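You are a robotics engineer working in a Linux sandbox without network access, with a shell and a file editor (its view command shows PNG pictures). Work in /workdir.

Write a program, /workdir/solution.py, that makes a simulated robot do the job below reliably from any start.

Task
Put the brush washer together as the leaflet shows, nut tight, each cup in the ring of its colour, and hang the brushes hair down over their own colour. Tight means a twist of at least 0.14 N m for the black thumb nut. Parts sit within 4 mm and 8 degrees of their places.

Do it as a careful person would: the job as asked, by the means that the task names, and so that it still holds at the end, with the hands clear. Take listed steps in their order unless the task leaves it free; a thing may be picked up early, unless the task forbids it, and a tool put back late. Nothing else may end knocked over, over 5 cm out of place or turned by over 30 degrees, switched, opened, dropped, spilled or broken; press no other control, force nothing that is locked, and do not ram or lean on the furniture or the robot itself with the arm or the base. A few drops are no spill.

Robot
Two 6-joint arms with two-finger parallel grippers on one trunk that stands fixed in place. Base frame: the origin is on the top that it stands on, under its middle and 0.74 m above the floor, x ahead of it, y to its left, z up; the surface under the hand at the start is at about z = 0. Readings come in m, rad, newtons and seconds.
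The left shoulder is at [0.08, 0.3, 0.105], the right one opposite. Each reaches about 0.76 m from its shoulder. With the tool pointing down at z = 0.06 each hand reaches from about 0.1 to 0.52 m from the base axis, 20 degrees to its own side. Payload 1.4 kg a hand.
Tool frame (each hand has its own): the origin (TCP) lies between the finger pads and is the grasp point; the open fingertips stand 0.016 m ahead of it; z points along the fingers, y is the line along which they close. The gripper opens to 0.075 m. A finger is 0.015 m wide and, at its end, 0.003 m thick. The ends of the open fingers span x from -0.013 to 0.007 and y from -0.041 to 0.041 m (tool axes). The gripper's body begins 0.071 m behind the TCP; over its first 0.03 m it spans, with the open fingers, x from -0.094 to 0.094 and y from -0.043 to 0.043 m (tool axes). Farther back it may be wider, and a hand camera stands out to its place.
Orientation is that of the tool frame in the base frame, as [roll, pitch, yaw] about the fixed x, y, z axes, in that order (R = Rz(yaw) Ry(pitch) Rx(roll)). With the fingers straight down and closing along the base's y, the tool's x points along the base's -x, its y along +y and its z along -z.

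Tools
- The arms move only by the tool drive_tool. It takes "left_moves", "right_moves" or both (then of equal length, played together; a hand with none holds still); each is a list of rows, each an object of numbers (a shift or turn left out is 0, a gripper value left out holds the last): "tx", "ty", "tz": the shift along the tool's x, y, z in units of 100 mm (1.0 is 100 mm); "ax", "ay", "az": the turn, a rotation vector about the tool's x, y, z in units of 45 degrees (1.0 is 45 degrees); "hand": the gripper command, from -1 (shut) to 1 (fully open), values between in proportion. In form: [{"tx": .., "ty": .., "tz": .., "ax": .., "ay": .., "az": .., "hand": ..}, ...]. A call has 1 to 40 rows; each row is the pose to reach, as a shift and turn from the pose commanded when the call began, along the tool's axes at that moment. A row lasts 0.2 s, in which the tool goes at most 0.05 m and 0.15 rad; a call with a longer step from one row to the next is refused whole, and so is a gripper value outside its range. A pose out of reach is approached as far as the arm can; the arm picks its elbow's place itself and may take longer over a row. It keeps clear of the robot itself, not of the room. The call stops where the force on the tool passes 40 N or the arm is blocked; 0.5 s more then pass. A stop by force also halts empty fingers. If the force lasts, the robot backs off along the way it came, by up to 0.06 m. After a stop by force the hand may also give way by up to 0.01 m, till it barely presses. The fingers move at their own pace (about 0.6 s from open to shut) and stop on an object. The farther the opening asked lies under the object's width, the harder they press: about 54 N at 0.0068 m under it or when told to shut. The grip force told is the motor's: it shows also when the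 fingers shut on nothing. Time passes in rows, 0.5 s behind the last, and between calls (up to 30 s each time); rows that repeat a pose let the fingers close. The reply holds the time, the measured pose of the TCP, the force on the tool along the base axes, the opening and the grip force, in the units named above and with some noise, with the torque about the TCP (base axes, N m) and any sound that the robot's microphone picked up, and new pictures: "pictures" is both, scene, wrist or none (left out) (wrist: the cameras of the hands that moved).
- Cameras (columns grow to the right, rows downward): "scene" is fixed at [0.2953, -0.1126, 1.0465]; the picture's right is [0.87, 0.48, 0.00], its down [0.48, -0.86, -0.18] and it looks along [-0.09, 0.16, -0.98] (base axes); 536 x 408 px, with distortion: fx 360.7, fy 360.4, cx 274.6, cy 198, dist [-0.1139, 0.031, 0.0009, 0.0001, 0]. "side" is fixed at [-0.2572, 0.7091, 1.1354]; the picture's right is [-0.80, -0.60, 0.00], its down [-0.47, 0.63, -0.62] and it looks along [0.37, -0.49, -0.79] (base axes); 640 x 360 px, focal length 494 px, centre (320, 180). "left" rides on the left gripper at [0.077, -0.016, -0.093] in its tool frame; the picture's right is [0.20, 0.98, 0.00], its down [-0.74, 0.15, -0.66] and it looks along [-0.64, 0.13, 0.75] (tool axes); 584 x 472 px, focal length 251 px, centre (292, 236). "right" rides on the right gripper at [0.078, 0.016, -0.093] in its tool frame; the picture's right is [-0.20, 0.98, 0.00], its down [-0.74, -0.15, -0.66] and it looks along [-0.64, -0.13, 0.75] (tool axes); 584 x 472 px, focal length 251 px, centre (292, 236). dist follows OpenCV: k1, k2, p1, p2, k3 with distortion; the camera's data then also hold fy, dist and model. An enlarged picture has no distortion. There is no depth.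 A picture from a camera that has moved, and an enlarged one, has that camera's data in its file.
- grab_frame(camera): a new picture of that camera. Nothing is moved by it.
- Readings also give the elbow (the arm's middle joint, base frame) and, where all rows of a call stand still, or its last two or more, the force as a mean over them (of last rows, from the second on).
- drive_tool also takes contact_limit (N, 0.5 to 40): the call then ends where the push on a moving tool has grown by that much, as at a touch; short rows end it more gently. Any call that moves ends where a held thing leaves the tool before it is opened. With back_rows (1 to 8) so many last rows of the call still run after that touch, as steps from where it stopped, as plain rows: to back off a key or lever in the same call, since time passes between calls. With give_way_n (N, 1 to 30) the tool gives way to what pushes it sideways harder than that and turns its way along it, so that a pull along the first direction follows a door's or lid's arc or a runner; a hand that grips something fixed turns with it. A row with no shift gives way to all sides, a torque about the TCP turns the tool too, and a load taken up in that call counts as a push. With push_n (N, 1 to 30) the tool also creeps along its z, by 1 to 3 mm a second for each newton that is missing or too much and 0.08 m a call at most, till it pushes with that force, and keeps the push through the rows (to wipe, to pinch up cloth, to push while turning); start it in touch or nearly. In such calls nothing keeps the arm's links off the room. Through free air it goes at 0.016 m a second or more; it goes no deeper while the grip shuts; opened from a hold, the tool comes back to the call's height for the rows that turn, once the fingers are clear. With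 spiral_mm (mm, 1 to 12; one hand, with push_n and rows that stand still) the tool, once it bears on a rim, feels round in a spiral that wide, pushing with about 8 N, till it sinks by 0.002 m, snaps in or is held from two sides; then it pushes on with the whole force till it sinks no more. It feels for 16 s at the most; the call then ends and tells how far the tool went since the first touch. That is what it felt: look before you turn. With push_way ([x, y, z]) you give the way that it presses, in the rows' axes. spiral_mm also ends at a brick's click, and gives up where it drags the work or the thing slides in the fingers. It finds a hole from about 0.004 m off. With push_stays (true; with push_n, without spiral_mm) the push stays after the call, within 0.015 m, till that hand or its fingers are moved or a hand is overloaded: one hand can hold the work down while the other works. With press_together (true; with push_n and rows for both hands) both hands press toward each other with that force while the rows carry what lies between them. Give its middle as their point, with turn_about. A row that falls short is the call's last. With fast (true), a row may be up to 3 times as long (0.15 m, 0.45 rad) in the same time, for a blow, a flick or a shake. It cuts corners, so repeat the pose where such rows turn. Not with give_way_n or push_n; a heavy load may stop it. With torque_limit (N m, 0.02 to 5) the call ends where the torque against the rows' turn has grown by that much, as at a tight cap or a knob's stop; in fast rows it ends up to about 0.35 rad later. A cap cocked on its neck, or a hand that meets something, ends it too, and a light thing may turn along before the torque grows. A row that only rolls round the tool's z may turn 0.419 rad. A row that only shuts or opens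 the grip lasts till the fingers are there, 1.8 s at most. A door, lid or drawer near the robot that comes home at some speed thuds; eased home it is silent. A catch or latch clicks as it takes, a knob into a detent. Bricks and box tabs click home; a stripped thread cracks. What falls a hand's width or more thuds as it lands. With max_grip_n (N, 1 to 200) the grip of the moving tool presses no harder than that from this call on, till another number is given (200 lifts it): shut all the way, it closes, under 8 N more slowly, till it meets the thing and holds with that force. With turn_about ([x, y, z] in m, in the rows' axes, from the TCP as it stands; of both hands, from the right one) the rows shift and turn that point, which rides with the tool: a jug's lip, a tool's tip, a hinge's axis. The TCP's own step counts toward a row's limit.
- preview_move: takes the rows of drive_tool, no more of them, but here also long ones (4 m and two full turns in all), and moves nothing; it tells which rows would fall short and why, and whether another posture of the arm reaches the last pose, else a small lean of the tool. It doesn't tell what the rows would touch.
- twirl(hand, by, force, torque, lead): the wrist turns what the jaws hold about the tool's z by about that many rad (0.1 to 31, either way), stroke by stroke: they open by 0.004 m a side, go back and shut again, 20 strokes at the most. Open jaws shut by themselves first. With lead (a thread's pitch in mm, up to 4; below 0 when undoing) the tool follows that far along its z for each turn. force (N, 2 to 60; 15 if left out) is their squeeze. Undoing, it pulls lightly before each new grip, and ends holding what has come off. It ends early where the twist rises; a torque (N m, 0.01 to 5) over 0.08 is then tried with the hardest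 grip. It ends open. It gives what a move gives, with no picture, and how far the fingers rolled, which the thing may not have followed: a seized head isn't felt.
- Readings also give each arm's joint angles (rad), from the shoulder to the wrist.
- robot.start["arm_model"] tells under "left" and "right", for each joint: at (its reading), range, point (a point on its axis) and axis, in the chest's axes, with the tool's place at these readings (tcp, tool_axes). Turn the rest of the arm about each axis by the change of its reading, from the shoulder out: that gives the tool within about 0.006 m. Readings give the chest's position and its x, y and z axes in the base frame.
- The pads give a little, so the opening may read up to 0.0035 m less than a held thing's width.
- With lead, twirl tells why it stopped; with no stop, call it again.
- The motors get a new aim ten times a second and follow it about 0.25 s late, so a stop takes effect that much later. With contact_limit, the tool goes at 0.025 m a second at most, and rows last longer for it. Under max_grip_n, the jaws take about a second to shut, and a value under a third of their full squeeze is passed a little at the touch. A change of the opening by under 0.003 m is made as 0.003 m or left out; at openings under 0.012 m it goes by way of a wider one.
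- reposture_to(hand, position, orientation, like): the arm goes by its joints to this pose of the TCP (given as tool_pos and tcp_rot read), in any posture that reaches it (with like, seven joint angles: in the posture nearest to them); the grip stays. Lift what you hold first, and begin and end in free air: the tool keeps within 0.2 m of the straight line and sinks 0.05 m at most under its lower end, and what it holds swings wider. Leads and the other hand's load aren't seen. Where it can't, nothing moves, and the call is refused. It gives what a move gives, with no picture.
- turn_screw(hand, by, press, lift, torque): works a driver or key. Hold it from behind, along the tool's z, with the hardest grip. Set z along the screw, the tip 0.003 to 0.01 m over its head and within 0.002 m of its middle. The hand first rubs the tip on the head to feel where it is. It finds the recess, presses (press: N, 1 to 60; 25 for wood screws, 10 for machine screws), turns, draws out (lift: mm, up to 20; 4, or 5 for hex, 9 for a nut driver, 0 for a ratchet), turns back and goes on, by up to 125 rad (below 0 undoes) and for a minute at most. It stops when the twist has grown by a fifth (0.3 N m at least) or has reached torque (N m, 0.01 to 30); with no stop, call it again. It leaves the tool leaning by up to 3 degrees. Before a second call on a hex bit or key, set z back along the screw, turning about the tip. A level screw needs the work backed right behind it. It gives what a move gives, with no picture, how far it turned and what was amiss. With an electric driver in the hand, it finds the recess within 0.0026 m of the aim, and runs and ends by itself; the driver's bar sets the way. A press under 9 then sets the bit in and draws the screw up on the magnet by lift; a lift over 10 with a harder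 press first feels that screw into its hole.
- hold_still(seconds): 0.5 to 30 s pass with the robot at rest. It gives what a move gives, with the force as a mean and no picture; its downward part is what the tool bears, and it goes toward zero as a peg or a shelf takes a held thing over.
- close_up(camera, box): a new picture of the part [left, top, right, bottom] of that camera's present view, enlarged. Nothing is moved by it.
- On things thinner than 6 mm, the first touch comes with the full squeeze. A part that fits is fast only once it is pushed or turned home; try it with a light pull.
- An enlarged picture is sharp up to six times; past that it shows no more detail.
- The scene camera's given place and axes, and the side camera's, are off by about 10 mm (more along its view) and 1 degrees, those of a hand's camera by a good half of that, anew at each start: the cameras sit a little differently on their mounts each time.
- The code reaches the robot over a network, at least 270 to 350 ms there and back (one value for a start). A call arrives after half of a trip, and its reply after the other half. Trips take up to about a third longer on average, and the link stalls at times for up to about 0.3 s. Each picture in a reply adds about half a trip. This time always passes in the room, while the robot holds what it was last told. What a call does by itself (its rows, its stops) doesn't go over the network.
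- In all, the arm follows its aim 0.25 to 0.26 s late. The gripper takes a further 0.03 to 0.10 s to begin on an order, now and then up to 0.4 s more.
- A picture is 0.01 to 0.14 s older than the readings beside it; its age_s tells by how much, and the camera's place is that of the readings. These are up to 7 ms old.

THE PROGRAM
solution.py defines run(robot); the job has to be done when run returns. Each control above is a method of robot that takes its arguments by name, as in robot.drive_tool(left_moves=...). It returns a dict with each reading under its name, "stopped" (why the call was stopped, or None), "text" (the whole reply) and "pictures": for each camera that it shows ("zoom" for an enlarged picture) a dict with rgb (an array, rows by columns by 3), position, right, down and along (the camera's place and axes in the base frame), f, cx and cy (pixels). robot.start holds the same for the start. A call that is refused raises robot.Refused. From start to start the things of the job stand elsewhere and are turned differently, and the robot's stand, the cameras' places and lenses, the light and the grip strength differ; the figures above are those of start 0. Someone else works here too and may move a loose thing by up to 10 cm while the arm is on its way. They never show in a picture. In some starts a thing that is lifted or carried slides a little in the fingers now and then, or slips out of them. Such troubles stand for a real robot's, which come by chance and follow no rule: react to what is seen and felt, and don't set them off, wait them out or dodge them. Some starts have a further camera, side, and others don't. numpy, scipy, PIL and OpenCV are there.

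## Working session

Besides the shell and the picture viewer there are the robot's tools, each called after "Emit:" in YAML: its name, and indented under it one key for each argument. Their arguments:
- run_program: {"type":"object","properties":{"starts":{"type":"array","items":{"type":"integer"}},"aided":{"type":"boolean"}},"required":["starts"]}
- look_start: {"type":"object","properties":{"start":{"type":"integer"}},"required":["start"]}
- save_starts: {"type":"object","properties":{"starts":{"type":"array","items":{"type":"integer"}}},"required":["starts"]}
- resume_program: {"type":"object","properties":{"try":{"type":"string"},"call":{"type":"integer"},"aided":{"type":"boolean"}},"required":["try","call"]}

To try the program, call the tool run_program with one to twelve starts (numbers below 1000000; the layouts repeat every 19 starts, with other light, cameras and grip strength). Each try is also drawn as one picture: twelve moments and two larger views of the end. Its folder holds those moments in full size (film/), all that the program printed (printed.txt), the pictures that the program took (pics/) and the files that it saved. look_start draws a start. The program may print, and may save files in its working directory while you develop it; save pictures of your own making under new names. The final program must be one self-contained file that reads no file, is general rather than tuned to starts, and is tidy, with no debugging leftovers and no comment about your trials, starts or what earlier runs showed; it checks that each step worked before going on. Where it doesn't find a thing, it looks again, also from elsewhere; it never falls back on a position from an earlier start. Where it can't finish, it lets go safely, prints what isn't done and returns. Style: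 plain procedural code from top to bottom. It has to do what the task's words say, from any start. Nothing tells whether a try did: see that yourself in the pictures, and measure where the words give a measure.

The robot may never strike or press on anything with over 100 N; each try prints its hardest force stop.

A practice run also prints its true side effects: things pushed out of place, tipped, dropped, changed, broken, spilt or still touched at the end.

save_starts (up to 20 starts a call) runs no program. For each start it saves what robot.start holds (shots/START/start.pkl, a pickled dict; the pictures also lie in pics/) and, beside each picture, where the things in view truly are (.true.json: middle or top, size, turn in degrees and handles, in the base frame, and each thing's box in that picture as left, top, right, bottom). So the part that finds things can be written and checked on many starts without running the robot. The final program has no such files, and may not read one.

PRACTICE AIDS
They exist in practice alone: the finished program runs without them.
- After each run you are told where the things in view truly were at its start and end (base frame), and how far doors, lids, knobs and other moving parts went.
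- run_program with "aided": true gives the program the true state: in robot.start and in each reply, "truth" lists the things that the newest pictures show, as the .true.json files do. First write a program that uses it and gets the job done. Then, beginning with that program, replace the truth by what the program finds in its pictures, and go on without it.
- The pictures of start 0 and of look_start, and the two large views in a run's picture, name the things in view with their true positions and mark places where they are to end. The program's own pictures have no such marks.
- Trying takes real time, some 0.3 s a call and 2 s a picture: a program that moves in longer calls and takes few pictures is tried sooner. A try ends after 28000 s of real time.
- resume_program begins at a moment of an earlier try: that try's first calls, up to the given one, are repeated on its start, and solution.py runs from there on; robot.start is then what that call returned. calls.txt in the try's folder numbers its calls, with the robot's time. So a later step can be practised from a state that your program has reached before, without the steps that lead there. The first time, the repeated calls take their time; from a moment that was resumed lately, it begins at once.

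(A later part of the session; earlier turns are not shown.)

Emit:
run_program:
  starts: [1,4,9,13,20,23]
  aided: true

```text
start 1: the program ran to its end; ended at 719 s after 287 calls; force stops 0; side effects: none; picture: runs/030_start1/film.png
truly, at the start (base frame, m): brush washer base middle [0.29, 0.099, 0.018], turned -94.0 degrees; blue rinsing cup middle [0.316, -0.062, 0.023], turned -96.0 degrees; rinsing grid middle [0.104, -0.088, 0.027], turned -24.0 degrees; blue ringed brush middle [0.309, 0.304, 0.022], turned -99.0 degrees; blue ringed brush middle [0.323, 0.396, 0.022], turned -99.0 degrees; red rinsing cup middle [0.393, -0.068, 0.023], turned -90.0 degrees; rinsing grid middle [0.232, -0.087, 0.027], turned 57.0 degrees; red ringed brush middle [0.299, 0.243, 0.022], turned -99.0 degrees; red ringed brush middle [0.318, 0.366, 0.022], turned -99.0 degrees; yellow rinsing cup middle [0.102, 0.072, 0.023], turned -96.0 degrees; rinsing grid middle [0.4, -0.187, 0.027], turned -147.0 degrees; yellow ringed brush middle [0.304, 0.274, 0.022], turned -99.0 degrees; yellow ringed brush middle [0.313, 0.335, 0.022], turned -99.0 degrees; hexagonal post middle [0.427, 0.115, 0.008], turned 91.0 degrees; three-armed hanger middle [0.503, 0.334, 0.01], turned 95.0 degrees; black thumb nut middle [0.444, 0.009, 0.008], turned -129.0 degrees
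truly, at the end (base frame, m): brush washer base middle [0.29, 0.099, 0.018], turned -94.0 degrees; blue rinsing cup middle [0.316, -0.062, 0.023], turned -96.0 degrees; rinsing grid middle [0.104, -0.088, 0.027], turned -24.0 degrees; blue ringed brush middle [0.308, 0.3, 0.022], turned -99.0 degrees; blue ringed brush middle [0.162, -0.072, 0.009], turned 168.0 degrees; red rinsing cup middle [0.393, -0.068, 0.023], turned -90.0 degrees; rinsing grid middle [0.232, -0.087, 0.027], turned 57.0 degrees; red ringed brush middle [0.178, 0.168, 0.009], turned 165.0 degrees; red ringed brush middle [0.318, 0.361, 0.022], turned -99.0 degrees; yellow rinsing cup middle [0.102, 0.072, 0.023], turned -96.0 degrees; rinsing grid middle [0.4, -0.187, 0.027], turned -147.0 degrees; yellow ringed brush middle [0.303, 0.269, 0.022], turned -99.0 degrees; yellow ringed brush middle [0.311, 0.343, 0.028], turned -99.0 degrees; hexagonal post middle [0.44, 0.081, 0.008], turned 90.0 degrees; three-armed hanger middle [0.474, 0.349, 0.01], turned 121.0 degrees; black thumb nut middle [0.418, 0.251, 0.008], turned -172.0 degrees
Trying to nut: the nut has slipped out of the fingers.
Trying to nut: the nut has slipped out of the fingers.
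Trying to nut: the nut has slipped out of the fingers.
Trying to first blue brush: the first blue brush has slipped out of the fingers.
Trying to first blue brush: the first blue brush has slipped out of the fingers.
Trying to post: the post has slipped out of the fingers.
Trying to post: the post has slipped out of the fingers.
Trying to post: the post has slipped out of the fingers.
Trying to first red brush: the first red brush has slipped out of the fingers.
Trying to second yellow brush: the second yellow brush has slipped out of the fingers.
Trying to second yellow brush: there is no place to lay the second yellow brush down.
Trying to hanger: the hanger is not where it was.
Trying to hanger: the hanger has slipped out of the fingers.
Not done: fit in the blue cup, fit in the red cup, fit in the yellow cup, fit in the grid for the blue cup, fit in the grid for the red cup, fit in the grid for the yellow cup, fit in the post, fit in the hanger, fit in the nut, tighten the nut, fit in the first blue brush, fit in the second blue brush, fit in the first red brush, fit in the second red brush, fit in the first yellow brush, fit in the second yellow brush

start 4: the program ran to its end; ended at 1177 s after 364 calls; force stops 0; side effects: none; picture: runs/030_start4/film.png
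truly, at the start (base frame, m): brush washer base middle [0.281, 0.055, 0.018], turned -95.0 degrees; blue rinsing cup middle [0.113, 0.013, 0.023], turned 81.0 degrees; rinsing grid middle [0.436, -0.271, 0.027], turned -43.0 degrees; blue ringed brush middle [0.232, 0.265, 0.022], turned -79.0 degrees; blue ringed brush middle [0.213, 0.356, 0.022], turned -79.0 degrees; red rinsing cup middle [0.369, -0.177, 0.023], turned -93.0 degrees; rinsing grid middle [0.281, -0.134, 0.027], turned 133.0 degrees; red ringed brush middle [0.244, 0.204, 0.022], turned -79.0 degrees; red ringed brush middle [0.22, 0.326, 0.022], turned -79.0 degrees; yellow rinsing cup middle [0.074, -0.085, 0.023], turned 157.0 degrees; rinsing grid middle [0.141, -0.232, 0.027], turned -61.0 degrees; yellow ringed brush middle [0.238, 0.234, 0.022], turned -79.0 degrees; yellow ringed brush middle [0.226, 0.295, 0.022], turned -79.0 degrees; hexagonal post middle [0.423, 0.063, 0.008], turned 102.0 degrees; three-armed hanger middle [0.442, 0.334, 0.01], turned -67.0 degrees; black thumb nut middle [0.455, -0.132, 0.008], turned 108.0 degrees
truly, at the end (base frame, m): brush washer base middle [0.281, 0.055, 0.018], turned -95.0 degrees; blue rinsing cup middle [0.113, 0.013, 0.023], turned 81.0 degrees; rinsing grid middle [0.436, -0.271, 0.027], turned -43.0 degrees; blue ringed brush middle [0.231, 0.266, 0.022], turned -79.0 degrees; blue ringed brush middle [0.424, 0.21, 0.009], turned -75.0 degrees; red rinsing cup middle [0.369, -0.177, 0.023], turned -93.0 degrees; rinsing grid middle [0.281, -0.134, 0.027], turned 133.0 degrees; red ringed brush middle [0.39, 0.088, 0.009], turned 179.0 degrees; red ringed brush middle [0.22, 0.327, 0.022], turned -79.0 degrees; yellow rinsing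 cup middle [0.073, -0.085, 0.023], turned 157.0 degrees; rinsing grid middle [0.141, -0.232, 0.027], turned -61.0 degrees; yellow ringed brush middle [0.237, 0.235, 0.022], turned -80.0 degrees; yellow ringed brush middle [0.225, 0.296, 0.022], turned -79.0 degrees; hexagonal post middle [0.359, -0.098, 0.008], turned -30.0 degrees; three-armed hanger middle [0.401, 0.336, 0.01], turned 0.0 degrees; black thumb nut middle [0.052, -0.004, 0.008], turned -167.0 degrees
Trying to nut: the nut has slipped out of the fingers.
Trying to nut: the nut has been moved.
Trying to nut: the nut has slipped out of the fingers.
Trying to nut: the nut is not where it was.
Trying to nut: the nut is not where it was.
Trying to nut: the nut is not where it was.
Trying to nut: the nut is not where it was.
Trying to nut: the nut is not where it was.
Trying to nut: the nut is not where it was.
Trying to nut: the nut is not where it was.
Trying to nut: the nut is not where it was.
Trying to nut: no hand can take the nut.
Trying to nut: the nut is not where it was.
Trying to first blue brush: the first blue brush has slipped out of the fingers.
Trying to first blue brush: the first blue brush has slipped out of the fingers.
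Trying to first blue brush: the first blue brush has been moved.
Trying to post: the post has slipped out of the fingers.
Trying to post: the post has slipped out of the fingers.
Trying to first red brush: the first red brush has slipped out of the fingers.
Trying to second yellow brush: the second yellow brush has slipped out of the fingers.
Trying to second yellow brush: there is no place to lay the second yellow brush down.
Trying to hanger: the hanger has slipped out of the fingers.
Not done: fit in the blue cup, fit in the red cup, fit in the yellow cup, fit in the grid for the blue cup, fit in the grid for the red cup, fit in the grid for the yellow cup, fit in the post, fit in the hanger, fit in the nut, tighten the nut, fit in the first blue brush, fit in the second blue brush, fit in the first red brush, fit in the second red brush, fit in the first yellow brush, fit in the second yellow brush

start 9: the program ran to its end; ended at 668 s after 267 calls; force stops 0; side effects: none; picture: runs/030_start9/film.png
truly, at the start (base frame, m): brush washer base middle [0.299, 0.055, 0.018], turned -94.0 degrees; blue rinsing cup middle [0.167, -0.201, 0.023], turned 113.0 degrees; rinsing grid middle [0.281, -0.157, 0.027], turned 64.0 degrees; blue ringed brush middle [0.353, 0.251, 0.022], turned -89.0 degrees; blue ringed brush middle [0.352, 0.344, 0.022], turned -89.0 degrees; red rinsing cup middle [0.388, -0.176, 0.023], turned -9.0 degrees; rinsing grid middle [0.106, -0.027, 0.027], turned 97.0 degrees; red ringed brush middle [0.354, 0.189, 0.022], turned -89.0 degrees; red ringed brush middle [0.352, 0.313, 0.022], turned -89.0 degrees; yellow rinsing cup middle [0.461, -0.283, 0.023], turned -68.0 degrees; rinsing grid middle [0.364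, -0.093, 0.027], turned -3.0 degrees; yellow ringed brush middle [0.354, 0.22, 0.022], turned -89.0 degrees; yellow ringed brush middle [0.353, 0.282, 0.022], turned -89.0 degrees; hexagonal post middle [0.455, 0.038, 0.008], turned 96.0 degrees; three-armed hanger middle [0.581, 0.315, 0.01], turned 77.0 degrees; black thumb nut middle [0.453, -0.096, 0.008], turned -153.0 degrees
truly, at the end (base frame, m): brush washer base middle [0.299, 0.055, 0.018], turned -94.0 degrees; blue rinsing cup middle [0.167, -0.201, 0.023], turned 113.0 degrees; rinsing grid middle [0.281, -0.157, 0.027], turned 64.0 degrees; blue ringed brush middle [0.477, 0.23, 0.009], turned -173.0 degrees; blue ringed brush middle [0.347, 0.345, 0.022], turned -89.0 degrees; red rinsing cup middle [0.388, -0.176, 0.023], turned -9.0 degrees; rinsing grid middle [0.106, -0.027, 0.027], turned 97.0 degrees; red ringed brush middle [0.349, 0.19, 0.022], turned -89.0 degrees; red ringed brush middle [0.444, -0.031, 0.009], turned 167.0 degrees; yellow rinsing cup middle [0.461, -0.283, 0.023], turned -68.0 degrees; rinsing grid middle [0.358, -0.102, 0.027], turned 6.0 degrees; yellow ringed brush middle [0.349, 0.221, 0.022], turned -89.0 degrees; yellow ringed brush middle [0.344, 0.283, 0.022], turned -89.0 degrees; hexagonal post middle [0.215, -0.046, 0.008], turned 45.0 degrees; three-armed hanger middle [0.572, 0.319, 0.01], turned 77.0 degrees; black thumb nut middle [0.209, -0.13, 0.008], turned 16.0 degrees
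Trying to nut: the nut has slipped out of the fingers.
Trying to nut: the nut has slipped out of the fingers.
Trying to nut: the nut has slipped out of the fingers.
Trying to first blue brush: the first blue brush has slipped out of the fingers.
Trying to first blue brush: the first blue brush has slipped out of the fingers.
Trying to post: the post has slipped out of the fingers.
Trying to post: the post has slipped out of the fingers.
Trying to first red brush: the first red brush has slipped out of the fingers.
Trying to second yellow brush: the second yellow brush has slipped out of the fingers.
Trying to second yellow brush: there is no place to lay the second yellow brush down.
Trying to hanger: the hanger has slipped out of the fingers.
Trying to hanger: there is no place to lay the hanger down.
Not done: fit in the blue cup, fit in the red cup, fit in the yellow cup, fit in the grid for the blue cup, fit in the grid for the red cup, fit in the grid for the yellow cup, fit in the post, fit in the hanger, fit in the nut, tighten the nut, fit in the first blue brush, fit in the second blue brush, fit in the first red brush, fit in the second red brush, fit in the first yellow brush, fit in the second yellow brush

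start 13: the program ran to its end; ended at 1374 s after 429 calls; force stops 0; side effects: bw nut on the floor; picture: runs/030_start13/film.png
truly, at the start (base frame, m): brush washer base middle [0.283, 0.056, 0.018], turned -86.0 degrees; blue rinsing cup middle [0.099, 0.026, 0.023], turned -92.0 degrees; rinsing grid middle [0.067, -0.106, 0.027], turned -157.0 degrees; blue ringed brush middle [0.229, 0.269, 0.022], turned -79.0 degrees; blue ringed brush middle [0.211, 0.361, 0.022], turned -79.0 degrees; red rinsing cup middle [0.403, -0.107, 0.023], turned 17.0 degrees; rinsing grid middle [0.222, -0.16, 0.027], turned 41.0 degrees; red ringed brush middle [0.241, 0.209, 0.022], turned -79.0 degrees; red ringed brush middle [0.217, 0.33, 0.022], turned -79.0 degrees; yellow rinsing cup middle [0.341, -0.237, 0.023], turned -180.0 degrees; rinsing grid middle [0.403, -0.328, 0.027], turned -102.0 degrees; yellow ringed brush middle [0.235, 0.239, 0.022], turned -79.0 degrees; yellow ringed brush middle [0.223, 0.3, 0.022], turned -79.0 degrees; hexagonal post middle [0.415, 0.023, 0.008], turned 86.0 degrees; three-armed hanger middle [0.44, 0.291, 0.01], turned 172.0 degrees; black thumb nut middle [0.202, -0.074, 0.008], turned 98.0 degrees
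truly, at the end (base frame, m): brush washer base middle [0.283, 0.056, 0.018], turned -86.0 degrees; blue rinsing cup middle [0.095, 0.034, 0.023], turned -92.0 degrees; rinsing grid middle [0.067, -0.106, 0.027], turned -157.0 degrees; blue ringed brush middle [0.244, -0.108, 0.009], turned 99.0 degrees; blue ringed brush middle [0.211, 0.366, 0.022], turned -79.0 degrees; red rinsing cup middle [0.403, -0.107, 0.023], turned 17.0 degrees; rinsing grid middle [0.222, -0.16, 0.027], turned 41.0 degrees; red ringed brush middle [0.158, 0.053, 0.009], turned 177.0 degrees; red ringed brush middle [0.217, 0.335, 0.022], turned -79.0 degrees; yellow rinsing cup middle [0.341, -0.237, 0.023], turned -180.0 degrees; rinsing grid middle [0.403, -0.328, 0.027], turned -102.0 degrees; yellow ringed brush middle [0.234, 0.244, 0.022], turned -79.0 degrees; yellow ringed brush middle [0.434, 0.026, 0.009], turned -16.0 degrees; hexagonal post middle [0.384, 0.149, 0.008], turned -60.0 degrees; three-armed hanger middle [0.373, 0.309, 0.01], turned 120.0 degrees; black thumb nut middle [-1.005, 0.021, -0.726], turned 23.0 degrees
Trying to nut: the nut has slipped out of the fingers.
Trying to nut: the nut has slipped out of the fingers.
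Trying to nut: the nut has slipped out of the fingers.
Trying to nut: the nut has been moved.
Trying to nut: the nut is not where it was.
Trying to nut: the nut is not where it was.
Trying to nut: no hand can take the nut.
Trying to nut: no hand can take the nut.
Trying to nut: no hand can take the nut.
Trying to nut: no hand can take the nut.
Trying to nut: the nut is not where it was.
Trying to nut: no hand can take the nut.
Trying to nut: the nut is not where it was.
Trying to first blue brush: the first blue brush has slipped out of the fingers.
Trying to first blue brush: the first blue brush has slipped out of the fingers.
Trying to post: the fingers have not got the post.
Trying to post: the post is not where it was.
Trying to post: the post is not where it was.
Trying to post: something lies on the spot.
Trying to post: the post has slipped out of the fingers.
Trying to post: the post has slipped out of the fingers.
Trying to post: the post has been moved.
Trying to post: the post has been moved.
Trying to post: the post is not where it was.
Trying to first red brush: the first red brush has slipped out of the fingers.
Trying to second yellow brush: the second yellow brush has slipped out of the fingers.
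Trying to hanger: the hanger has slipped out of the fingers.
Not done: fit in the blue cup, fit in the red cup, fit in the yellow cup, fit in the grid for the blue cup, fit in the grid for the red cup, fit in the grid for the yellow cup, fit in the post, fit in the hanger, fit in the nut, tighten the nut, fit in the first blue brush, fit in the second blue brush, fit in the first red brush, fit in the second red brush, fit in the first yellow brush, fit in the second yellow brush

start 20: the program ran to its end; ended at 1032 s after 443 calls; force stops 0; side effects: none; picture: runs/030_start20/film.png
truly, at the start (base frame, m): brush washer base middle [0.29, 0.099, 0.018], turned -94.0 degrees; blue rinsing cup middle [0.316, -0.062, 0.023], turned -96.0 degrees; rinsing grid middle [0.104, -0.088, 0.027], turned -24.0 degrees; blue ringed brush middle [0.309, 0.304, 0.022], turned -99.0 degrees; blue ringed brush middle [0.323, 0.396, 0.022], turned -99.0 degrees; red rinsing cup middle [0.393, -0.068, 0.023], turned -90.0 degrees; rinsing grid middle [0.232, -0.087, 0.027], turned 57.0 degrees; red ringed brush middle [0.299, 0.243, 0.022], turned -99.0 degrees; red ringed brush middle [0.318, 0.366, 0.022], turned -99.0 degrees; yellow rinsing cup middle [0.102, 0.072, 0.023], turned -96.0 degrees; rinsing grid middle [0.4, -0.187, 0.027], turned -147.0 degrees; yellow ringed brush middle [0.304, 0.274, 0.022], turned -99.0 degrees; yellow ringed brush middle [0.313, 0.335, 0.022], turned -99.0 degrees; hexagonal post middle [0.427, 0.115, 0.008], turned 91.0 degrees; three-armed hanger middle [0.503, 0.334, 0.01], turned 95.0 degrees; black thumb nut middle [0.444, 0.009, 0.008], turned -129.0 degrees
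truly, at the end (base frame, m): brush washer base middle [0.29, 0.099, 0.018], turned -94.0 degrees; blue rinsing cup middle [0.316, -0.062, 0.023], turned -96.0 degrees; rinsing grid middle [0.104, -0.088, 0.027], turned -24.0 degrees; blue ringed brush middle [0.306, 0.3, 0.022], turned -101.0 degrees; blue ringed brush middle [0.163, -0.11, 0.009], turned 165.0 degrees; red rinsing cup middle [0.452, -0.057, 0.023], turned -83.0 degrees; rinsing grid middle [0.232, -0.087, 0.027], turned 57.0 degrees; red ringed brush middle [0.291, 0.239, 0.022], turned -100.0 degrees; red ringed brush middle [0.317, 0.361, 0.022], turned -101.0 degrees; yellow rinsing cup middle [0.102, 0.072, 0.023], turned -96.0 degrees; rinsing grid middle [0.4, -0.187, 0.027], turned -147.0 degrees; yellow ringed brush middle [0.3, 0.269, 0.022], turned -101.0 degrees; yellow ringed brush middle [0.342, -0.119, 0.009], turned -176.0 degrees; hexagonal post middle [0.441, 0.164, 0.008], turned 1.0 degrees; three-armed hanger middle [0.508, 0.518, 0.01], turned 123.0 degrees; black thumb nut middle [0.141, 0.152, 0.008], turned -60.0 degrees
Trying to nut: the nut has slipped out of the fingers.
Trying to nut: the nut has slipped out of the fingers.
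Trying to nut: the nut has slipped out of the fingers.
Trying to first blue brush: the first blue brush has slipped out of the fingers.
Trying to first blue brush: the first blue brush has slipped out of the fingers.
Trying to post: the post has slipped out of the fingers.
Trying to post: the post has slipped out of the fingers.
Trying to post: the post has slipped out of the fingers.
Trying to post: the post has slipped out of the fingers.
Trying to post: the post has slipped out of the fingers.
Trying to post: the post has been moved.
Trying to post: no hand can take the post.
Trying to post: no hand can take the post.
Trying to post: no hand can take the post.
Trying to post: no hand can take the post.
Trying to post: no hand can take the post.
Trying to post: no hand can take the post.
Trying to post: no hand can take the post.
Trying to first red brush: the first red brush has slipped out of the fingers.
Trying to first red brush: there is no place to lay the first red brush down.
Trying to second yellow brush: the second yellow brush has slipped out of the fingers.
Trying to hanger: the hanger has slipped out of the fingers.
Trying to hanger: the hanger has slipped out of the fingers.
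Not done: fit in the blue cup, fit in the red cup, fit in the yellow cup, fit in the grid for the blue cup, fit in the grid for the red cup, fit in the grid for the yellow cup, fit in the post, fit in the hanger, fit in the nut, tighten the nut, fit in the first blue brush, fit in the second blue brush, fit in the first red brush, fit in the second red brush, fit in the first yellow brush, fit in the second yellow brush

start 23: the program ran to its end; ended at 900 s after 332 calls; force stops 0; side effects: none; picture: runs/030_start23/film.png
truly, at the start (base frame, m): brush washer base middle [0.281, 0.055, 0.018], turned -95.0 degrees; blue rinsing cup middle [0.113, 0.013, 0.023], turned 81.0 degrees; rinsing grid middle [0.436, -0.271, 0.027], turned -43.0 degrees; blue ringed brush middle [0.232, 0.265, 0.022], turned -79.0 degrees; blue ringed brush middle [0.213, 0.356, 0.022], turned -79.0 degrees; red rinsing cup middle [0.369, -0.177, 0.023], turned -93.0 degrees; rinsing grid middle [0.281, -0.134, 0.027], turned 133.0 degrees; red ringed brush middle [0.244, 0.204, 0.022], turned -79.0 degrees; red ringed brush middle [0.22, 0.326, 0.022], turned -79.0 degrees; yellow rinsing cup middle [0.074, -0.085, 0.023], turned 157.0 degrees; rinsing grid middle [0.141, -0.232, 0.027], turned -61.0 degrees; yellow ringed brush middle [0.238, 0.234, 0.022], turned -79.0 degrees; yellow ringed brush middle [0.226, 0.295, 0.022], turned -79.0 degrees; hexagonal post middle [0.423, 0.063, 0.008], turned 102.0 degrees; three-armed hanger middle [0.442, 0.334, 0.01], turned -67.0 degrees; black thumb nut middle [0.455, -0.132, 0.008], turned 108.0 degrees
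truly, at the end (base frame, m): brush washer base middle [0.281, 0.055, 0.018], turned -95.0 degrees; blue rinsing cup middle [0.113, 0.013, 0.023], turned 81.0 degrees; rinsing grid middle [0.436, -0.271, 0.027], turned -43.0 degrees; blue ringed brush middle [0.223, -0.11, 0.009], turned 22.0 degrees; blue ringed brush middle [0.215, 0.354, 0.022], turned -79.0 degrees; red rinsing cup middle [0.369, -0.177, 0.023], turned -93.0 degrees; rinsing grid middle [0.281, -0.134, 0.027], turned 133.0 degrees; red ringed brush middle [0.486, 0.233, 0.009], turned -42.0 degrees; red ringed brush middle [0.221, 0.323, 0.022], turned -79.0 degrees; yellow rinsing cup middle [0.074, -0.085, 0.023], turned 157.0 degrees; rinsing grid middle [0.141, -0.232, 0.027], turned -61.0 degrees; yellow ringed brush middle [0.239, 0.232, 0.022], turned -79.0 degrees; yellow ringed brush middle [0.384, 0.188, 0.009], turned -164.0 degrees; hexagonal post middle [0.372, -0.098, 0.008], turned -30.0 degrees; three-armed hanger middle [0.446, 0.354, 0.01], turned -45.0 degrees; black thumb nut middle [0.164, -0.069, 0.008], turned 168.0 degrees
Trying to nut: the nut has slipped out of the fingers.
Trying to nut: the nut has slipped out of the fingers.
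Trying to nut: the nut has slipped out of the fingers.
Trying to first blue brush: the first blue brush has slipped out of the fingers.
Trying to first blue brush: the first blue brush has slipped out of the fingers.
Trying to first blue brush: the fingers have not got the first blue brush.
Trying to first blue brush: the fingers have not got the first blue brush.
Trying to post: the post has slipped out of the fingers.
Trying to post: the post has slipped out of the fingers.
Trying to first red brush: the first red brush has slipped out of the fingers.
Trying to second yellow brush: the second yellow brush has slipped out of the fingers.
Trying to hanger: the hanger has slipped out of the fingers.
Not done: fit in the blue cup, fit in the red cup, fit in the yellow cup, fit in the grid for the blue cup, fit in the grid for the red cup, fit in the grid for the yellow cup, fit in the post, fit in the hanger, fit in the nut, tighten the nut, fit in the first blue brush, fit in the second blue brush, fit in the first red brush, fit in the second red brush, fit in the first yellow brush, fit in the second yellow brush
```

```bash
cd /workdir; for r in runs/030_*; do echo $r; grep RESULT $r/log.txt | cut -c1-130| sed 's/cpu[0-9]*\] RESULT//'; done
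```

```text
runs/030_start1
[57 132s  nut 0 ok after 0 tries 23.40 s err[-2.5 -1.4  0.4] tilt1 mytilt 0.81
[72 176s  nut 1 ok after 0 tries 37.20 s err[-1.6 -0.5  0.8] tilt1 mytilt 1.02
[86 219s  nut 2 ok after 0 tries 36.90 s err[-3.6 -1.7  0.9] tilt1 mytilt 0.14
[99 261s  nut 3 ok after 0 tries 35.80 s err[-1.4 -0.6  0.7] tilt1 mytilt 0.79
[112 288s  first blue brush 0 ok after 0 tries 14.90 s err[-1.4  1.4 -0.2] tilt90 mytilt 89.96
[124 316s  first blue brush 1 ok after 0 tries 22.20 s err[-1.9  1.4  0. ] tilt90 mytilt 90.39
[139 348s  first blue brush 2 ok after 0 tries 24.40 s err[-1.4  0.6  1.9] tilt94 mytilt 96.24
[166 421s  post 0 ok after 1 tries 54.60 s err[-1.3 -0.8  0.5] tilt89 mytilt 89.57
[188 481s  post 1 ok after 1 tries 54.40 s err[-1.2 -3.5  0.5] tilt89 mytilt 89.71
[201 514s  post 2 ok after 0 tries 25.00 s err[-1.5 -2.7  0.1] tilt90 mytilt 90.46
[214 542s  first red brush 0 ok after 0 tries 15.60 s err[-1.6  0.1 -1. ] tilt90 mytilt 90.77
[226 571s  first red brush 1 ok after 0 tries 23.40 s err[-2.  -0.9 -0.7] tilt90 mytilt 91.35
[239 602s  second yellow brush 0 ok after 0 tries 16.30 s err[-0.6  0.  -0.9] tilt90 mytilt 90.68
[253 634s  second yellow brush 1 ok after 0 tries 27.30 s err[ 0.   0.9 -1.6] tilt91 mytilt 92.60
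[268 671s  hanger 0 ok after 1 tries 28.00 s err[-0.1 -3.1  1.2] tilt1 mytilt 0.76
[280 701s  hanger 1 ok after 0 tries 23.30 s err[-0.2 -1.2  1.2] tilt1 mytilt 0.42
runs/030_start13
[70 138s  nut 0 ok after 0 tries 18.50 s err[ 3.2 -3.9  1.9] tilt2 mytilt 0.35
[83 182s  nut 1 ok after 0 tries 35.70 s err[ 3.4 -4.7  1.2] tilt2 mytilt 1.29
[95 224s  nut 2 ok after 0 tries 35.90 s err[ 3.  -4.7  2.2] tilt1 mytilt 1.28
[194 776s  nut 3 GAVE UP
[201 793s  first blue brush 0 ok after 0 tries 17.00 s err[-2.1 -4.8  0.9] tilt90 mytilt 89.57
[213 820s  first blue brush 1 ok after 0 tries 21.90 s err[-2.6 -4.2  0.6] tilt90 mytilt 89.75
[226 850s  first blue brush 2 ok after 0 tries 22.10 s err[-3.1 -4.7  0.8] tilt90 mytilt 89.45
[283 1007s  post 0 ok after 5 tries 135.80 s err[-0.6 -7.3  1.4] tilt89 mytilt 91.03
[295 1031s  post 1 ok after 0 tries 18.60 s err[-1.2 -7.2  1.8] tilt89 mytilt 90.44
[345 1164s  post 2 ok after 5 tries 124.70 s err[ 1.5 -4.1  0.6] tilt90 mytilt 90.39
[360 1197s  first red brush 0 ok after 0 tries 22.70 s err[-1.1 -4.  -0. ] tilt90 mytilt 89.85
[372 1227s  first red brush 1 ok after 0 tries 24.50 s err[-2.4 -4.2 -0.2] tilt90 mytilt 89.59
[385 1262s  second yellow brush 0 ok after 0 tries 17.90 s err[-1.  -4.9  0.1] tilt90 mytilt 88.89
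[397 1292s  second yellow brush 1 ok after 0 tries 24.60 s err[-2.7 -5.5  0. ] tilt89 mytilt 88.62
[410 1328s  hanger 0 ok after 0 tries 19.20 s err[-0.1  0.6 -0.2] tilt1 mytilt 0.85
[422 1354s  hanger 1 ok after 0 tries 20.40 s err[-0.1 -1.4 -0.2] tilt1 mytilt 0.63
runs/030_start20
[54 127s  nut 0 ok after 0 tries 19.70 s err[-1.2 -1.8  0.1] tilt0 mytilt 0.99
[69 173s  nut 1 ok after 0 tries 37.60 s err[-0.9 -1.4 -0.5] tilt1 mytilt 0.67
[98 264s  nut 2 ok after 1 tries 82.40 s err[-1.5 -0.3 -0.3] tilt90 mytilt 92.47
[126 344s  nut 3 ok after 1 tries 74.00 s err[-2.6 -0.9  1.4] tilt2 mytilt 0.84
[139 375s  first blue brush 0 ok after 0 tries 15.70 s err[-1.3  0.4 -0.4] tilt90 mytilt 89.73
[151 402s  first blue brush 1 ok after 0 tries 21.50 s err[-1.3  0.  -0.2] tilt90 mytilt 89.57
[164 433s  first blue brush 2 ok after 0 tries 22.50 s err[ 1.1 -0.9  0.1] tilt93 mytilt 96.31
[210 557s  post 0 ok after 3 tries 107.80 s err[-1.7  0.9  0.5] tilt89 mytilt 89.26
[222 590s  post 1 ok after 0 tries 27.10 s err[-5.  -7.1  0. ] tilt90 mytilt 92.19
[368 864s  post 2 GAVE UP
[375 878s  first red brush 0 ok after 0 tries 14.40 s err[-0.2 -1.  -1.6] tilt90 mytilt 91.37
[389 910s  first red brush 1 ok after 0 tries 26.40 s err[-1.4 -1.2 -0.7] tilt90 mytilt 89.51
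[400 931s  second yellow brush 0 ok after 0 tries 11.80 s err[-0.   1.  -1.2] tilt90 mytilt 92.14
[412 959s  second yellow brush 1 ok after 0 tries 22.60 s err[ 4.7 -1.   0. ] tilt90 mytilt 95.52
[425 990s  hanger 0 ok after 0 tries 16.00 s err[-0.5 -0.5 -1. ] tilt1 mytilt 0.36
[439 1020s  hanger 1 ok after 0 tries 23.70 s err[-0.5 -1.  -0.9] tilt1 mytilt 0.23
runs/030_start23
[52 122s  nut 0 ok after 0 tries 15.70 s err[-3.2 -5.8 -2.4] tilt0 mytilt 0.67
[64 156s  nut 1 ok after 0 tries 26.60 s err[-2.7 -8.1 -2.5] tilt1 mytilt 0.58
[127 371s  nut 2 ok after 3 tries 206.30 s err[-3.  -5.  -2.5] tilt1 mytilt 0.62
[143 416s  nut 3 ok after 0 tries 34.60 s err[-1.3 -7.4 -2.6] tilt1 mytilt 0.60
[157 457s  first blue brush 0 ok after 0 tries 24.40 s err[-1.3 -2.  -1.1] tilt90 mytilt 91.72
[170 487s  first blue brush 1 ok after 0 tries 22.10 s err[-0.8 -1.7 -1.1] tilt91 mytilt 92.09
[204 567s  first blue brush 2 ok after 2 tries 71.50 s err[ 1.  -1.7  5. ] tilt90 mytilt 90.08
[218 609s  post 0 ok after 0 tries 19.70 s err[-1.2 -7.3 -0.6] tilt90 mytilt 91.79
[231 638s  post 1 ok after 0 tries 21.50 s err[-1.2 -6.3 -0.5] tilt89 mytilt 90.94
[246 671s  post 2 ok after 0 tries 24.70 s err[-1.  -3.3  1.9] tilt89 mytilt 89.33
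[262 721s  first red brush 0 ok after 0 tries 23.60 s err[ 0.1 -2.3 -1.8] tilt90 mytilt 91.10
[275 757s  first red brush 1 ok after 0 tries 30.70 s err[ 0.8 -4.3 -2.2] tilt90 mytilt 89.48
[288 791s  second yellow brush 0 ok after 0 tries 17.10 s err[-2.9 -2.2 -1.2] tilt89 mytilt 89.94
[300 821s  second yellow brush 1 ok after 0 tries 24.20 s err[ 0.7 -2.8  0.3] tilt90 mytilt 93.64
[313 853s  hanger 0 ok after 0 tries 15.90 s err[-2.3 -0.6  0.8] tilt1 mytilt 0.88
[325 881s  hanger 1 ok after 0 tries 20.60 s err[-1.1 -1.   1.2] tilt1 mytilt 0.27
runs/030_start4
[54 128s  nut 0 ok after 0 tries 16.40 s err[-2.4 -7.6 -2.7] tilt1 mytilt 0.45
[90 239s  nut 1 ok after 2 tries 100.40 s err[ 1.5 -5.3  2.1] tilt0 mytilt 1.11
[166 689s  nut 2 GAVE UP
[187 744s  first blue brush 0 ok after 1 tries 55.30 s err[-0.7  1.3  0.9] tilt94 mytilt 94.49
[210 783s  first blue brush 1 ok after 0 tries 32.90 s err[-2.  -2.   0.8] tilt94 mytilt 95.98
[236 836s  first blue brush 2 ok after 1 tries 45.80 s err[-0.2  0.1  0.5] tilt94 mytilt 95.04
[250 874s  post 0 ok after 0 tries 23.80 s err[-1.7 -7.8 -0.6] tilt90 mytilt 92.07
[263 904s  post 1 ok after 0 tries 22.20 s err[-1.2 -8.7 -0.3] tilt90 mytilt 92.26
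[276 934s  post 2 ok after 0 tries 21.60 s err[-2.7 -6.1  0.2] tilt89 mytilt 91.38
[292 989s  first red brush 0 ok after 0 tries 29.20 s err[ 0.2 -5.3 -1.5] tilt89 mytilt 90.71
[306 1032s  first red brush 1 ok after 0 tries 37.70 s err[ 0.2 -4.4 -1.2] tilt89 mytilt 89.78
[320 1072s  second yellow brush 0 ok after 0 tries 14.90 s err[-0.9 -2.4 -0.5] tilt90 mytilt 90.99
[334 1109s  second yellow brush 1 ok after 0 tries 31.30 s err[-3.3 -3.  -2.6] tilt90 mytilt 89.41
[345 1132s  hanger 0 ok after 0 tries 13.50 s err[-2.2 -1.7  1. ] tilt1 mytilt 0.23
[357 1158s  hanger 1 ok after 0 tries 19.90 s err[-1.5 -0.9  1.1] tilt1 mytilt 1.09
runs/030_start9
[53 123s  nut 0 ok after 0 tries 15.30 s err[-5.4 -8.5 -2.2] tilt1 mytilt 0.49
[66 159s  nut 1 ok after 0 tries 27.30 s err[-4.8 -4.4 -1.3] tilt0 mytilt 0.01
[78 193s  nut 2 ok after 0 tries 28.10 s err[-4.3 -5.2 -0.9] tilt1 mytilt 0.47
[94 233s  nut 3 ok after 0 tries 29.70 s err[-9.  -9.2 -2.1] tilt0 mytilt 0.31
[109 269s  first blue brush 0 ok after 0 tries 21.40 s err[-2.4  0.2 -2.1] tilt90 mytilt 90.05
[121 297s  first blue brush 1 ok after 0 tries 22.40 s err[-5.8  0.  -3.6] tilt90 mytilt 89.16
[134 327s  first blue brush 2 ok after 0 tries 22.60 s err[ 0.1 -0.2 -0.6] tilt97 mytilt 100.26
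[148 370s  post 0 ok after 0 tries 24.30 s err[-7.  -3.2 -1.9] tilt90 mytilt 89.31
[173 439s  post 1 ok after 1 tries 62.70 s err[-4.3  0.7  2.2] tilt90 mytilt 90.40
[187 476s  post 2 ok after 0 tries 29.00 s err[-4.5  0.3  2.7] tilt89 mytilt 90.53
[200 507s  first red brush 0 ok after 0 tries 14.40 s err[-1.  -0.2 -3. ] tilt90 mytilt 91.14
[212 536s  first red brush 1 ok after 0 tries 23.90 s err[-1.1 -1.  -0.9] tilt90 mytilt 92.32
[225 570s  second yellow brush 0 ok after 0 tries 15.90 s err[ 2.1 -0.4 -4.2] tilt90 mytilt 89.49
[237 598s  second yellow brush 1 ok after 0 tries 22.50 s err[-0.6 -1.3 -1.8] tilt90 mytilt 92.21
[248 619s  hanger 0 ok after 0 tries 13.10 s err[ 0.5 -1.7 -1.7] tilt1 mytilt 0.84
[262 652s  hanger 1 ok after 0 tries 25.90 s err[ 0.3 -1.6 -2.1] tilt1 mytilt 0.69
```

```bash
cd /workdir; cat dev/lg.sh; dev/lg.sh 030_start20 170 250 190; echo; dev/lg.sh 030_start1 143 190 190;  echo; dev/lg.sh 030_start13 230 346 190
```

```text
#!/bin/bash
# lg.sh RUN FROM TO [width]
awk -v a=$2 -v b=$3 '{n=substr($1,2)+0; if(n>=a&&n<=b) print}' /workdir/runs/$1/log.txt | grep -v "route \|watcher \|watched " | sed -E 's/^\[([0-9]+) ([0-9]+)s cpu[0-9]+\]/\1/; s/for the //; s/ +/ /g; s/\[ /[/g' | cut -c1-${4:-130}
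170 seen first blue brush 0.90 moved [-0.3 -0.3 10.3] [-5.4 -0.9 -0. ] err[-6. -5.2 2.8] tilt94
170 MARK fit in the post
172 seen post 0.79 moved [-0.3 3. 0.4] [-0.2 0.1 -0.2] err[-3.5 -0.3 0.7] tilt90
175 gripped post left 17.30 [-0.9 0.7 0.9 -0. -0.2 0.1] tilt/lean [5.2 -0.2]
176 stop left stopped in row 7 (left hand): the held thing left the tool; the commanded pose is now the measured one F [-0.8 1.7 -0.9] lag [0.9 6.5 -51. 50.2 5. -1.7] []
177 SLIP post [424.2 178.6 63.6]
177 TROUBLE post the post has slipped out of the fingers
177 MARK fit in the post
180 seen post 0.93 moved [0. 0. 0.] [-0. 0. 0.] err[-3.5 -3.2 0. ] tilt90
182 seen post 0.83 moved [0.1 1.6 0.3] [-0.1 0.2 -0.4] err[-3.6 -1.6 0.2] tilt90
185 gripped post left 17.30 [-0.2 0.2 1. 0.2 -0.2 -0.3] tilt/lean [-9.9 -0.4]
186 stop left stopped in row 7 (left hand): the held thing left the tool; the commanded pose is now the measured one F [1.5 -0.4 -0.3] lag [-6.1 -11.2 -8.5 1. 5.4 -3.1] []
186 SLIP post [419.1 176.3 73.6]
186 TROUBLE post the post has slipped out of the fingers
186 MARK fit in the post
189 seen post 0.76 moved [0. 0. 0.] [-0. -0. 0.] err[-3.4 -2.7 0. ] tilt90
191 seen post 0.85 moved [-0. 2. -0.3] [0.2 0.2 -0.5] err[-3.6 -0.7 -0.1] tilt90
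194 gripped post left 17.30 [1. 0.4 0.7 -0.2 0.2 0. ] tilt/lean [-10.2 -0.5]
196 held post 1 0.75 [1.9 -0.4 -0.3 -0.1 -0.3 0.8] rel[0.5 1.1 0.2] tilt90 mytilt 89.47
196 MARK holding post
196 relay post 0.14 [405.9 36.8 8. ] [0.3 1. 0. ]
200 laid post [0.5 0.8 1.2 -0.2 -0. 0.3]
201 clear left 0.70 65.00 [5.4 0.3 30. 30. 104.1 324.2 30. 65.2 30. 30. 89.6 316.6]
203 seen post 0.79 moved [-1.8 -0.2 1.7] [-0.8 0.4 -0.6] err[-2.3 -2.6 0.9] tilt90
203 MARK fit in the post
205 seen post 0.94 moved [0.8 2.6 -1.6] [0.2 -0.3 -0.1] err[-1.9 0.2 -0.4] tilt90
208 gripped post left 17.30 [-0.3 -1. 2.1 0. -0.2 -0.2] tilt/lean [-44.8 0.1]
210 held post 1 0.78 [-0.5 -0.3 -1. 0.2 0.9 -5. ] rel[1.5 2.3 0.5] tilt89 mytilt 89.26
210 MARK holding post
210 RESULT post 0 ok after 3 tries 107.80 s err[-1.7 0.9 0.5] tilt89 mytilt 89.26
213 SLIP post [400.8 32.6 66. ]
213 TROUBLE left the post has slipped out of the fingers
213 MARK fit in the post
215 seen post 0.72 moved [0. 0. 0.] [0. 0. 0.] err[-3.6 -4.3 0. ] tilt90
217 seen post 0.95 moved [0. 2.4 0.2] [-0.6 0.2 -0.1] err[-3.4 -1.9 -0.4] tilt90
220 gripped post left 17.30 [-0. 0.1 0.7 -0.1 0.2 0.2] tilt/lean [-45.6 0.1]
222 held post 1 0.91 [-2.3 -0.2 -6. 0. -1.3 0.4] rel[-1.8 -5.7 0. ] tilt90 mytilt 92.19
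222 MARK holding post
222 RESULT post 1 ok after 0 tries 27.10 s err[-5. -7.1 0. ] tilt90 mytilt 92.19
226 SLIP post [412.8 57.2 115.2]
226 TROUBLE left the post has slipped out of the fingers
226 MARK fit in the post
228 seen post 0.74 moved [0. 0. 0.] [-0. 0. -0.] err[-2.4 -4.3 0. ] tilt90
230 seen post 0.94 moved [0.6 2.2 0. ] [-0.5 0.4 -0.2] err[-1.5 -2.1 -0.5] tilt90
233 gripped post left 17.30 [1.3 0. 0.4 0.1 -0.1 0. ] tilt/lean [-45.5 0.2]
234 stop left stopped in row 7 (left hand): the held thing left the tool; the commanded pose is now the measured one F [-0.4 0.1 -1.1] lag [-2.5 -18.8 -7.7 3. -0.6 -3.5] []
235 SLIP post [413.8 57.7 68.2]
235 TROUBLE post the post has slipped out of the fingers
235 MARK fit in the post

143 clear left 0.00 65.00 [5.6 1.3 30. 30. 124. 130.8 30. 63.9 30. 30. 114.2 136.2]
145 seen first blue brush 0.97 moved [-0.8 1.9 11.7] [-5.3 -0.1 -0. ] err[-4.2 -1.3 4.3] tilt94
145 MARK fit in the post
147 seen post 0.85 moved [2.7 3.1 -0.4] [0.3 -0.1 0.1] err[-0.3 -0.6 0.5] tilt90
150 gripped post left 17.40 [-1.6 -0.9 1.9 0.3 -0.3 -0.5] tilt/lean [10.3 -0.1]
152 held post 1 0.88 [-1.1 -0.4 0.8 -0.2 -0.5 -0.2] rel[1.9 1.1 1.3] tilt90 mytilt 90.43
152 MARK holding post
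152 relay post 0.07 [439.8 75. 8. ] [0. 1. 0.]
156 laid post [-1.7 -0.6 -0.3 -0.2 -0.2 -0.1]
157 clear left 1.00 65.00 [5.7 -0.8 30. 30. 101. 371.7 30. 64.2 30. 30. 86.3 371.7]
159 seen post 0.93 moved [-2.7 -0.4 2.4] [0. -0.1 0.4] err[-3.8 -1.4 2.4] tilt90
159 MARK fit in the post
161 seen post 0.95 moved [3. 0.8 -3. ] [-0.5 -0.1 0.2] err[-0.9 -0.7 -1.1] tilt90
164 gripped post left 17.20 [-0.6 -1.5 1.1 0.1 -0.3 -0.4] tilt/lean [-45.5 -0.2]
166 held post 1 0.84 [-0.1 -0.4 -1.6 0.2 0.1 -0.8] rel[1.7 1.3 0.6] tilt89 mytilt 89.57
166 MARK holding post
166 RESULT post 0 ok after 1 tries 54.60 s err[-1.3 -0.8 0.5] tilt89 mytilt 89.57
169 SLIP post [438.5 93.6 67.5]
169 TROUBLE left the post has slipped out of the fingers
169 MARK fit in the post
171 seen post 0.92 moved [0. 0. 0.] [0. 0. -0.] err[-2.9 -4.9 0. ] tilt90
173 seen post 0.97 moved [0.9 2.7 -0.3] [-0.3 0.3 0.2] err[-1.7 -2.2 -0.6] tilt90
176 gripped post left 17.30 [1.4 -1.4 0.7 0.2 -0.3 0.1] tilt/lean [-45.3 -0.2]
177 stop left stopped in row 7 (left hand): the held thing left the tool; the commanded pose is now the measured one F [1.6 -0.1 0.1] lag [-1.1 -3.9 -14.9 4.4 -0.4 3. ] []
178 SLIP post [436.9 76.1 71.4]
178 TROUBLE post the post has slipped out of the fingers
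178 MARK fit in the post
181 seen post 0.95 moved [0. 0. 0.] [-0. 0. 0.] err[-2.4 -4.4 0. ] tilt90
183 seen post 0.92 moved [0.7 2.6 -0.3] [-0.3 0.5 0.1] err[-1.2 -1.7 -0.6] tilt90
186 gripped post left 17.30 [2.3 -1.7 0.4 0.2 -0. -0.4] tilt/lean [-45.3 -0.1]
188 held post 1 0.93 [-1.1 -0.2 -0.3 0.2 -0.2 -0.1] rel[1.9 -1.3 0.5] tilt89 mytilt 89.71
188 MARK holding post
188 RESULT post 1 ok after 1 tries 54.40 s err[-1.2 -3.5 0.5] tilt89 mytilt 89.71

230 clear left 1.00 65.00 [5.4 1.1 30. 30. 105.7 74.7 30. 66.1 30. 30. 91.1 54.8]
232 seen first blue brush 0.90 moved [1.3 -9.7 5.3] [-2.1 4.2 0. ] err[1. -5.1 1.4] tilt94
232 MARK fit in the post
234 seen post 0.89 moved [0.5 3.3 -0.1] [-0.5 0. -0.2] err[1.3 -0.6 0.4] tilt90
237 gripped post left 0.00 [2.4 -1.5 2.3 0.5 0.1 -0. ] tilt/lean [-9.5 -0.2]
239 TROUBLE post the fingers have not got the post
239 MARK fit in the post
242 TROUBLE post the post is not where it was
242 MARK fit in the post
245 seen post 0.67 moved [0. 0. 0.] [-0. 0. 0.] err[-121.2 -397.7 0. ] tilt90
248 TROUBLE post the post is not where it was
248 MARK fit in the post
259 seen post 0.92 moved [0. 0. 0.] [0. -0. -0.] err[0.7 -3.3 0. ] tilt90
261 seen post 0.94 moved [0.6 0.5 -1.5] [-0.3 -0.1 -0.5] err[1.4 -2.8 -1.8] tilt90
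264 gripped post right 17.20 [1.2 -0.2 -0.9 0.1 0.2 -0.2] tilt/lean [-20.3 0.5]
266 held post 1 0.96 [-0.2 -0.5 2.1 0.3 0.4 -0.3] rel[1.5 -0.5 -2. ] tilt90 mytilt 90.04
266 MARK holding post
266 relay post 0.13 [92.2 17.3 8. ] [0.9 -0.5 0. ]
269 stop right None F [-0.7 -2. 16.4] lag [-2.8 46.8 42.1 -75.6 -15.8 -11.1] []
269 laid post [-6.2 2.9 -15.1 0.1 -0.5 0.3]
270 TROUBLE post something lies on the spot
270 MARK fit in the post
270 MARK holding post
270 relay post 0.12 [126.8 -36. 8. ] [1. -0.3 0. ]
273 laid post [-5.2 -0.4 -3.6 0.4 -1. -0.1]
274 clear right 1.00 65.00 [6.2 3.1 30. 30. 112.5 268.1 30. 68.1 30. 30. 98.7 264.6]
276 seen post 0.81 moved [-3.2 -4.3 5.1] [-2. -1.5 0.3] err[2.8 -6.7 2.8] tilt90
276 MARK fit in the post
278 seen post 0.79 moved [-3.7 -1.3 -1.3] [0.2 0.5 -0.4] err[-1. -8.5 1.7] tilt90
281 gripped post right 17.50 [1.2 -0.2 1.9 0.1 0.3 0.2] tilt/lean [24.8 -0.4]
283 held post 1 0.93 [-0. -0.5 -1.7 -0.1 -0.2 0.5] rel[-1.8 -2.6 1.6] tilt89 mytilt 91.03
283 MARK holding post
283 RESULT post 0 ok after 5 tries 135.80 s err[-0.6 -7.3 1.4] tilt89 mytilt 91.03
286 SLIP post [112.6 -55.7 73.5]
286 TROUBLE right the post has slipped out of the fingers
286 MARK fit in the post
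288 seen post 0.75 moved [0. 0. 0.] [-0. 0. -0.] err[1.5 -5.1 0. ] tilt90
290 seen post 0.70 moved [-3.7 -2.4 3.4] [-1.6 -0.2 -0.5] err[-2.2 -7.4 1.6] tilt90
293 gripped post right 17.50 [-0. -0.3 -0.2 -0.1 0.1 -0.1] tilt/lean [26.6 -0.5]
295 held post 1 0.86 [-0.1 -0.5 -0.5 0. -0.3 0.5] rel[-2.5 -2.5 2. ] tilt89 mytilt 90.44
295 MARK holding post
295 RESULT post 1 ok after 0 tries 18.60 s err[-1.2 -7.2 1.8] tilt89 mytilt 90.44
299 SLIP post [113.9 -52.8 104.7]
299 TROUBLE right the post has slipped out of the fingers
299 MARK fit in the post
301 seen post 0.84 moved [0. 0. 0.] [0. -0. 0.] err[-27.8 2. 28. ] tilt90
303 seen post 0.51 moved [21.7 -7.6 -13.9] [2.4 -1. 4.8] err[-6.3 -6.6 16.8] tilt90
303 TROUBLE post the post has been moved
303 MARK fit in the post
305 seen post 0.65 moved [-11.4 3.4 -9.3] [-2.9 1.1 -3.9] err[-17.5 -2.2 4.2] tilt90
305 TROUBLE post the post has been moved
305 MARK fit in the post
307 seen post 0.66 moved [-0.1 0.3 -0. ] [-0.4 -0.1 0.2] err[-17.6 -2. 3.7] tilt90
310 gripped post left 17.20 [0.1 0.3 1. -0.3 -0.2 -0.1] tilt/lean [4.6 -0.2]
312 held post 1 0.54 [-1.4 -0.4 0. -0.1 0. -2.9] rel[-18.9 4.4 4.1] tilt90 mytilt 90.65
312 MARK holding post
312 relay post 0.14 [419.9 15. 8. ] [0. 1. 0.]
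315 laid post [1.2 0.6 -1. 0.1 0.2 -0.2]
316 clear left 1.00 65.00 [6.2 0.2 30. 30. 100.5 349.7 30. 65.2 30. 30. 85.1 348.4]
318 seen post 0.56 moved [-2.2 -1.8 1.8] [-0.6 0. 2. ] err[-0.2 16.2 1.2] tilt90
318 MARK fit in the post
320 TROUBLE post the post is not where it was
320 MARK fit in the post
322 seen post 0.92 moved [0. 0. 0.] [-0. -0. -0.] err[0.6 -3.8 0. ] tilt90
324 seen post 0.86 moved [-0.2 2.2 1.1] [-0.3 0.3 -0.4] err[0.1 -1.6 0.8] tilt90
327 gripped post left 17.50 [2.5 -0.2 3.1 -0.1 0.5 -0.4] tilt/lean [-9.7 -0.4]
329 held post 1 0.81 [0.8 -0.5 -0.8 0.6 -0.5 0.4] rel[-0.3 3.9 0.3] tilt90 mytilt 89.13
329 MARK holding post
329 relay post 0.06 [353. 197.9 8. ] [0.5 -0.9 0. ]
332 laid post [1.6 -0.1 2.1 0.2 0.1 0.3]
333 clear left 1.00 65.00 [6.3 -1.6 30. 30. 118.1 390.7 30. 63.4 30. 30. 106.5 391.2]
335 seen post 0.81 moved [-2.8 0.8 1.8] [-0.6 0.1 -0.5] err[-0. -2.2 1.2] tilt90
335 MARK fit in the post
338 seen post 0.79 moved [0.3 -1.1 -0.7] [-0.1 -0.2 -0.6] err[0.5 -3.2 0.4] tilt90
343 gripped post right 17.50 [-0.6 -0.9 -0.5 0.2 0. 0.4] tilt/lean [35.1 -0.6]
345 held post 1 0.90 [0.7 -0.5 1.3 -0.1 -0.1 0.7] rel[0.2 0.7 0.7] tilt90 mytilt 90.39
345 MARK holding post
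345 RESULT post 2 ok after 5 tries 124.70 s err[1.5 -4.1 0.6] tilt90 mytilt 90.39
345 relay post 0.10 [352.4 197.6 8. ] [0.5 -0.9 0. ]
```

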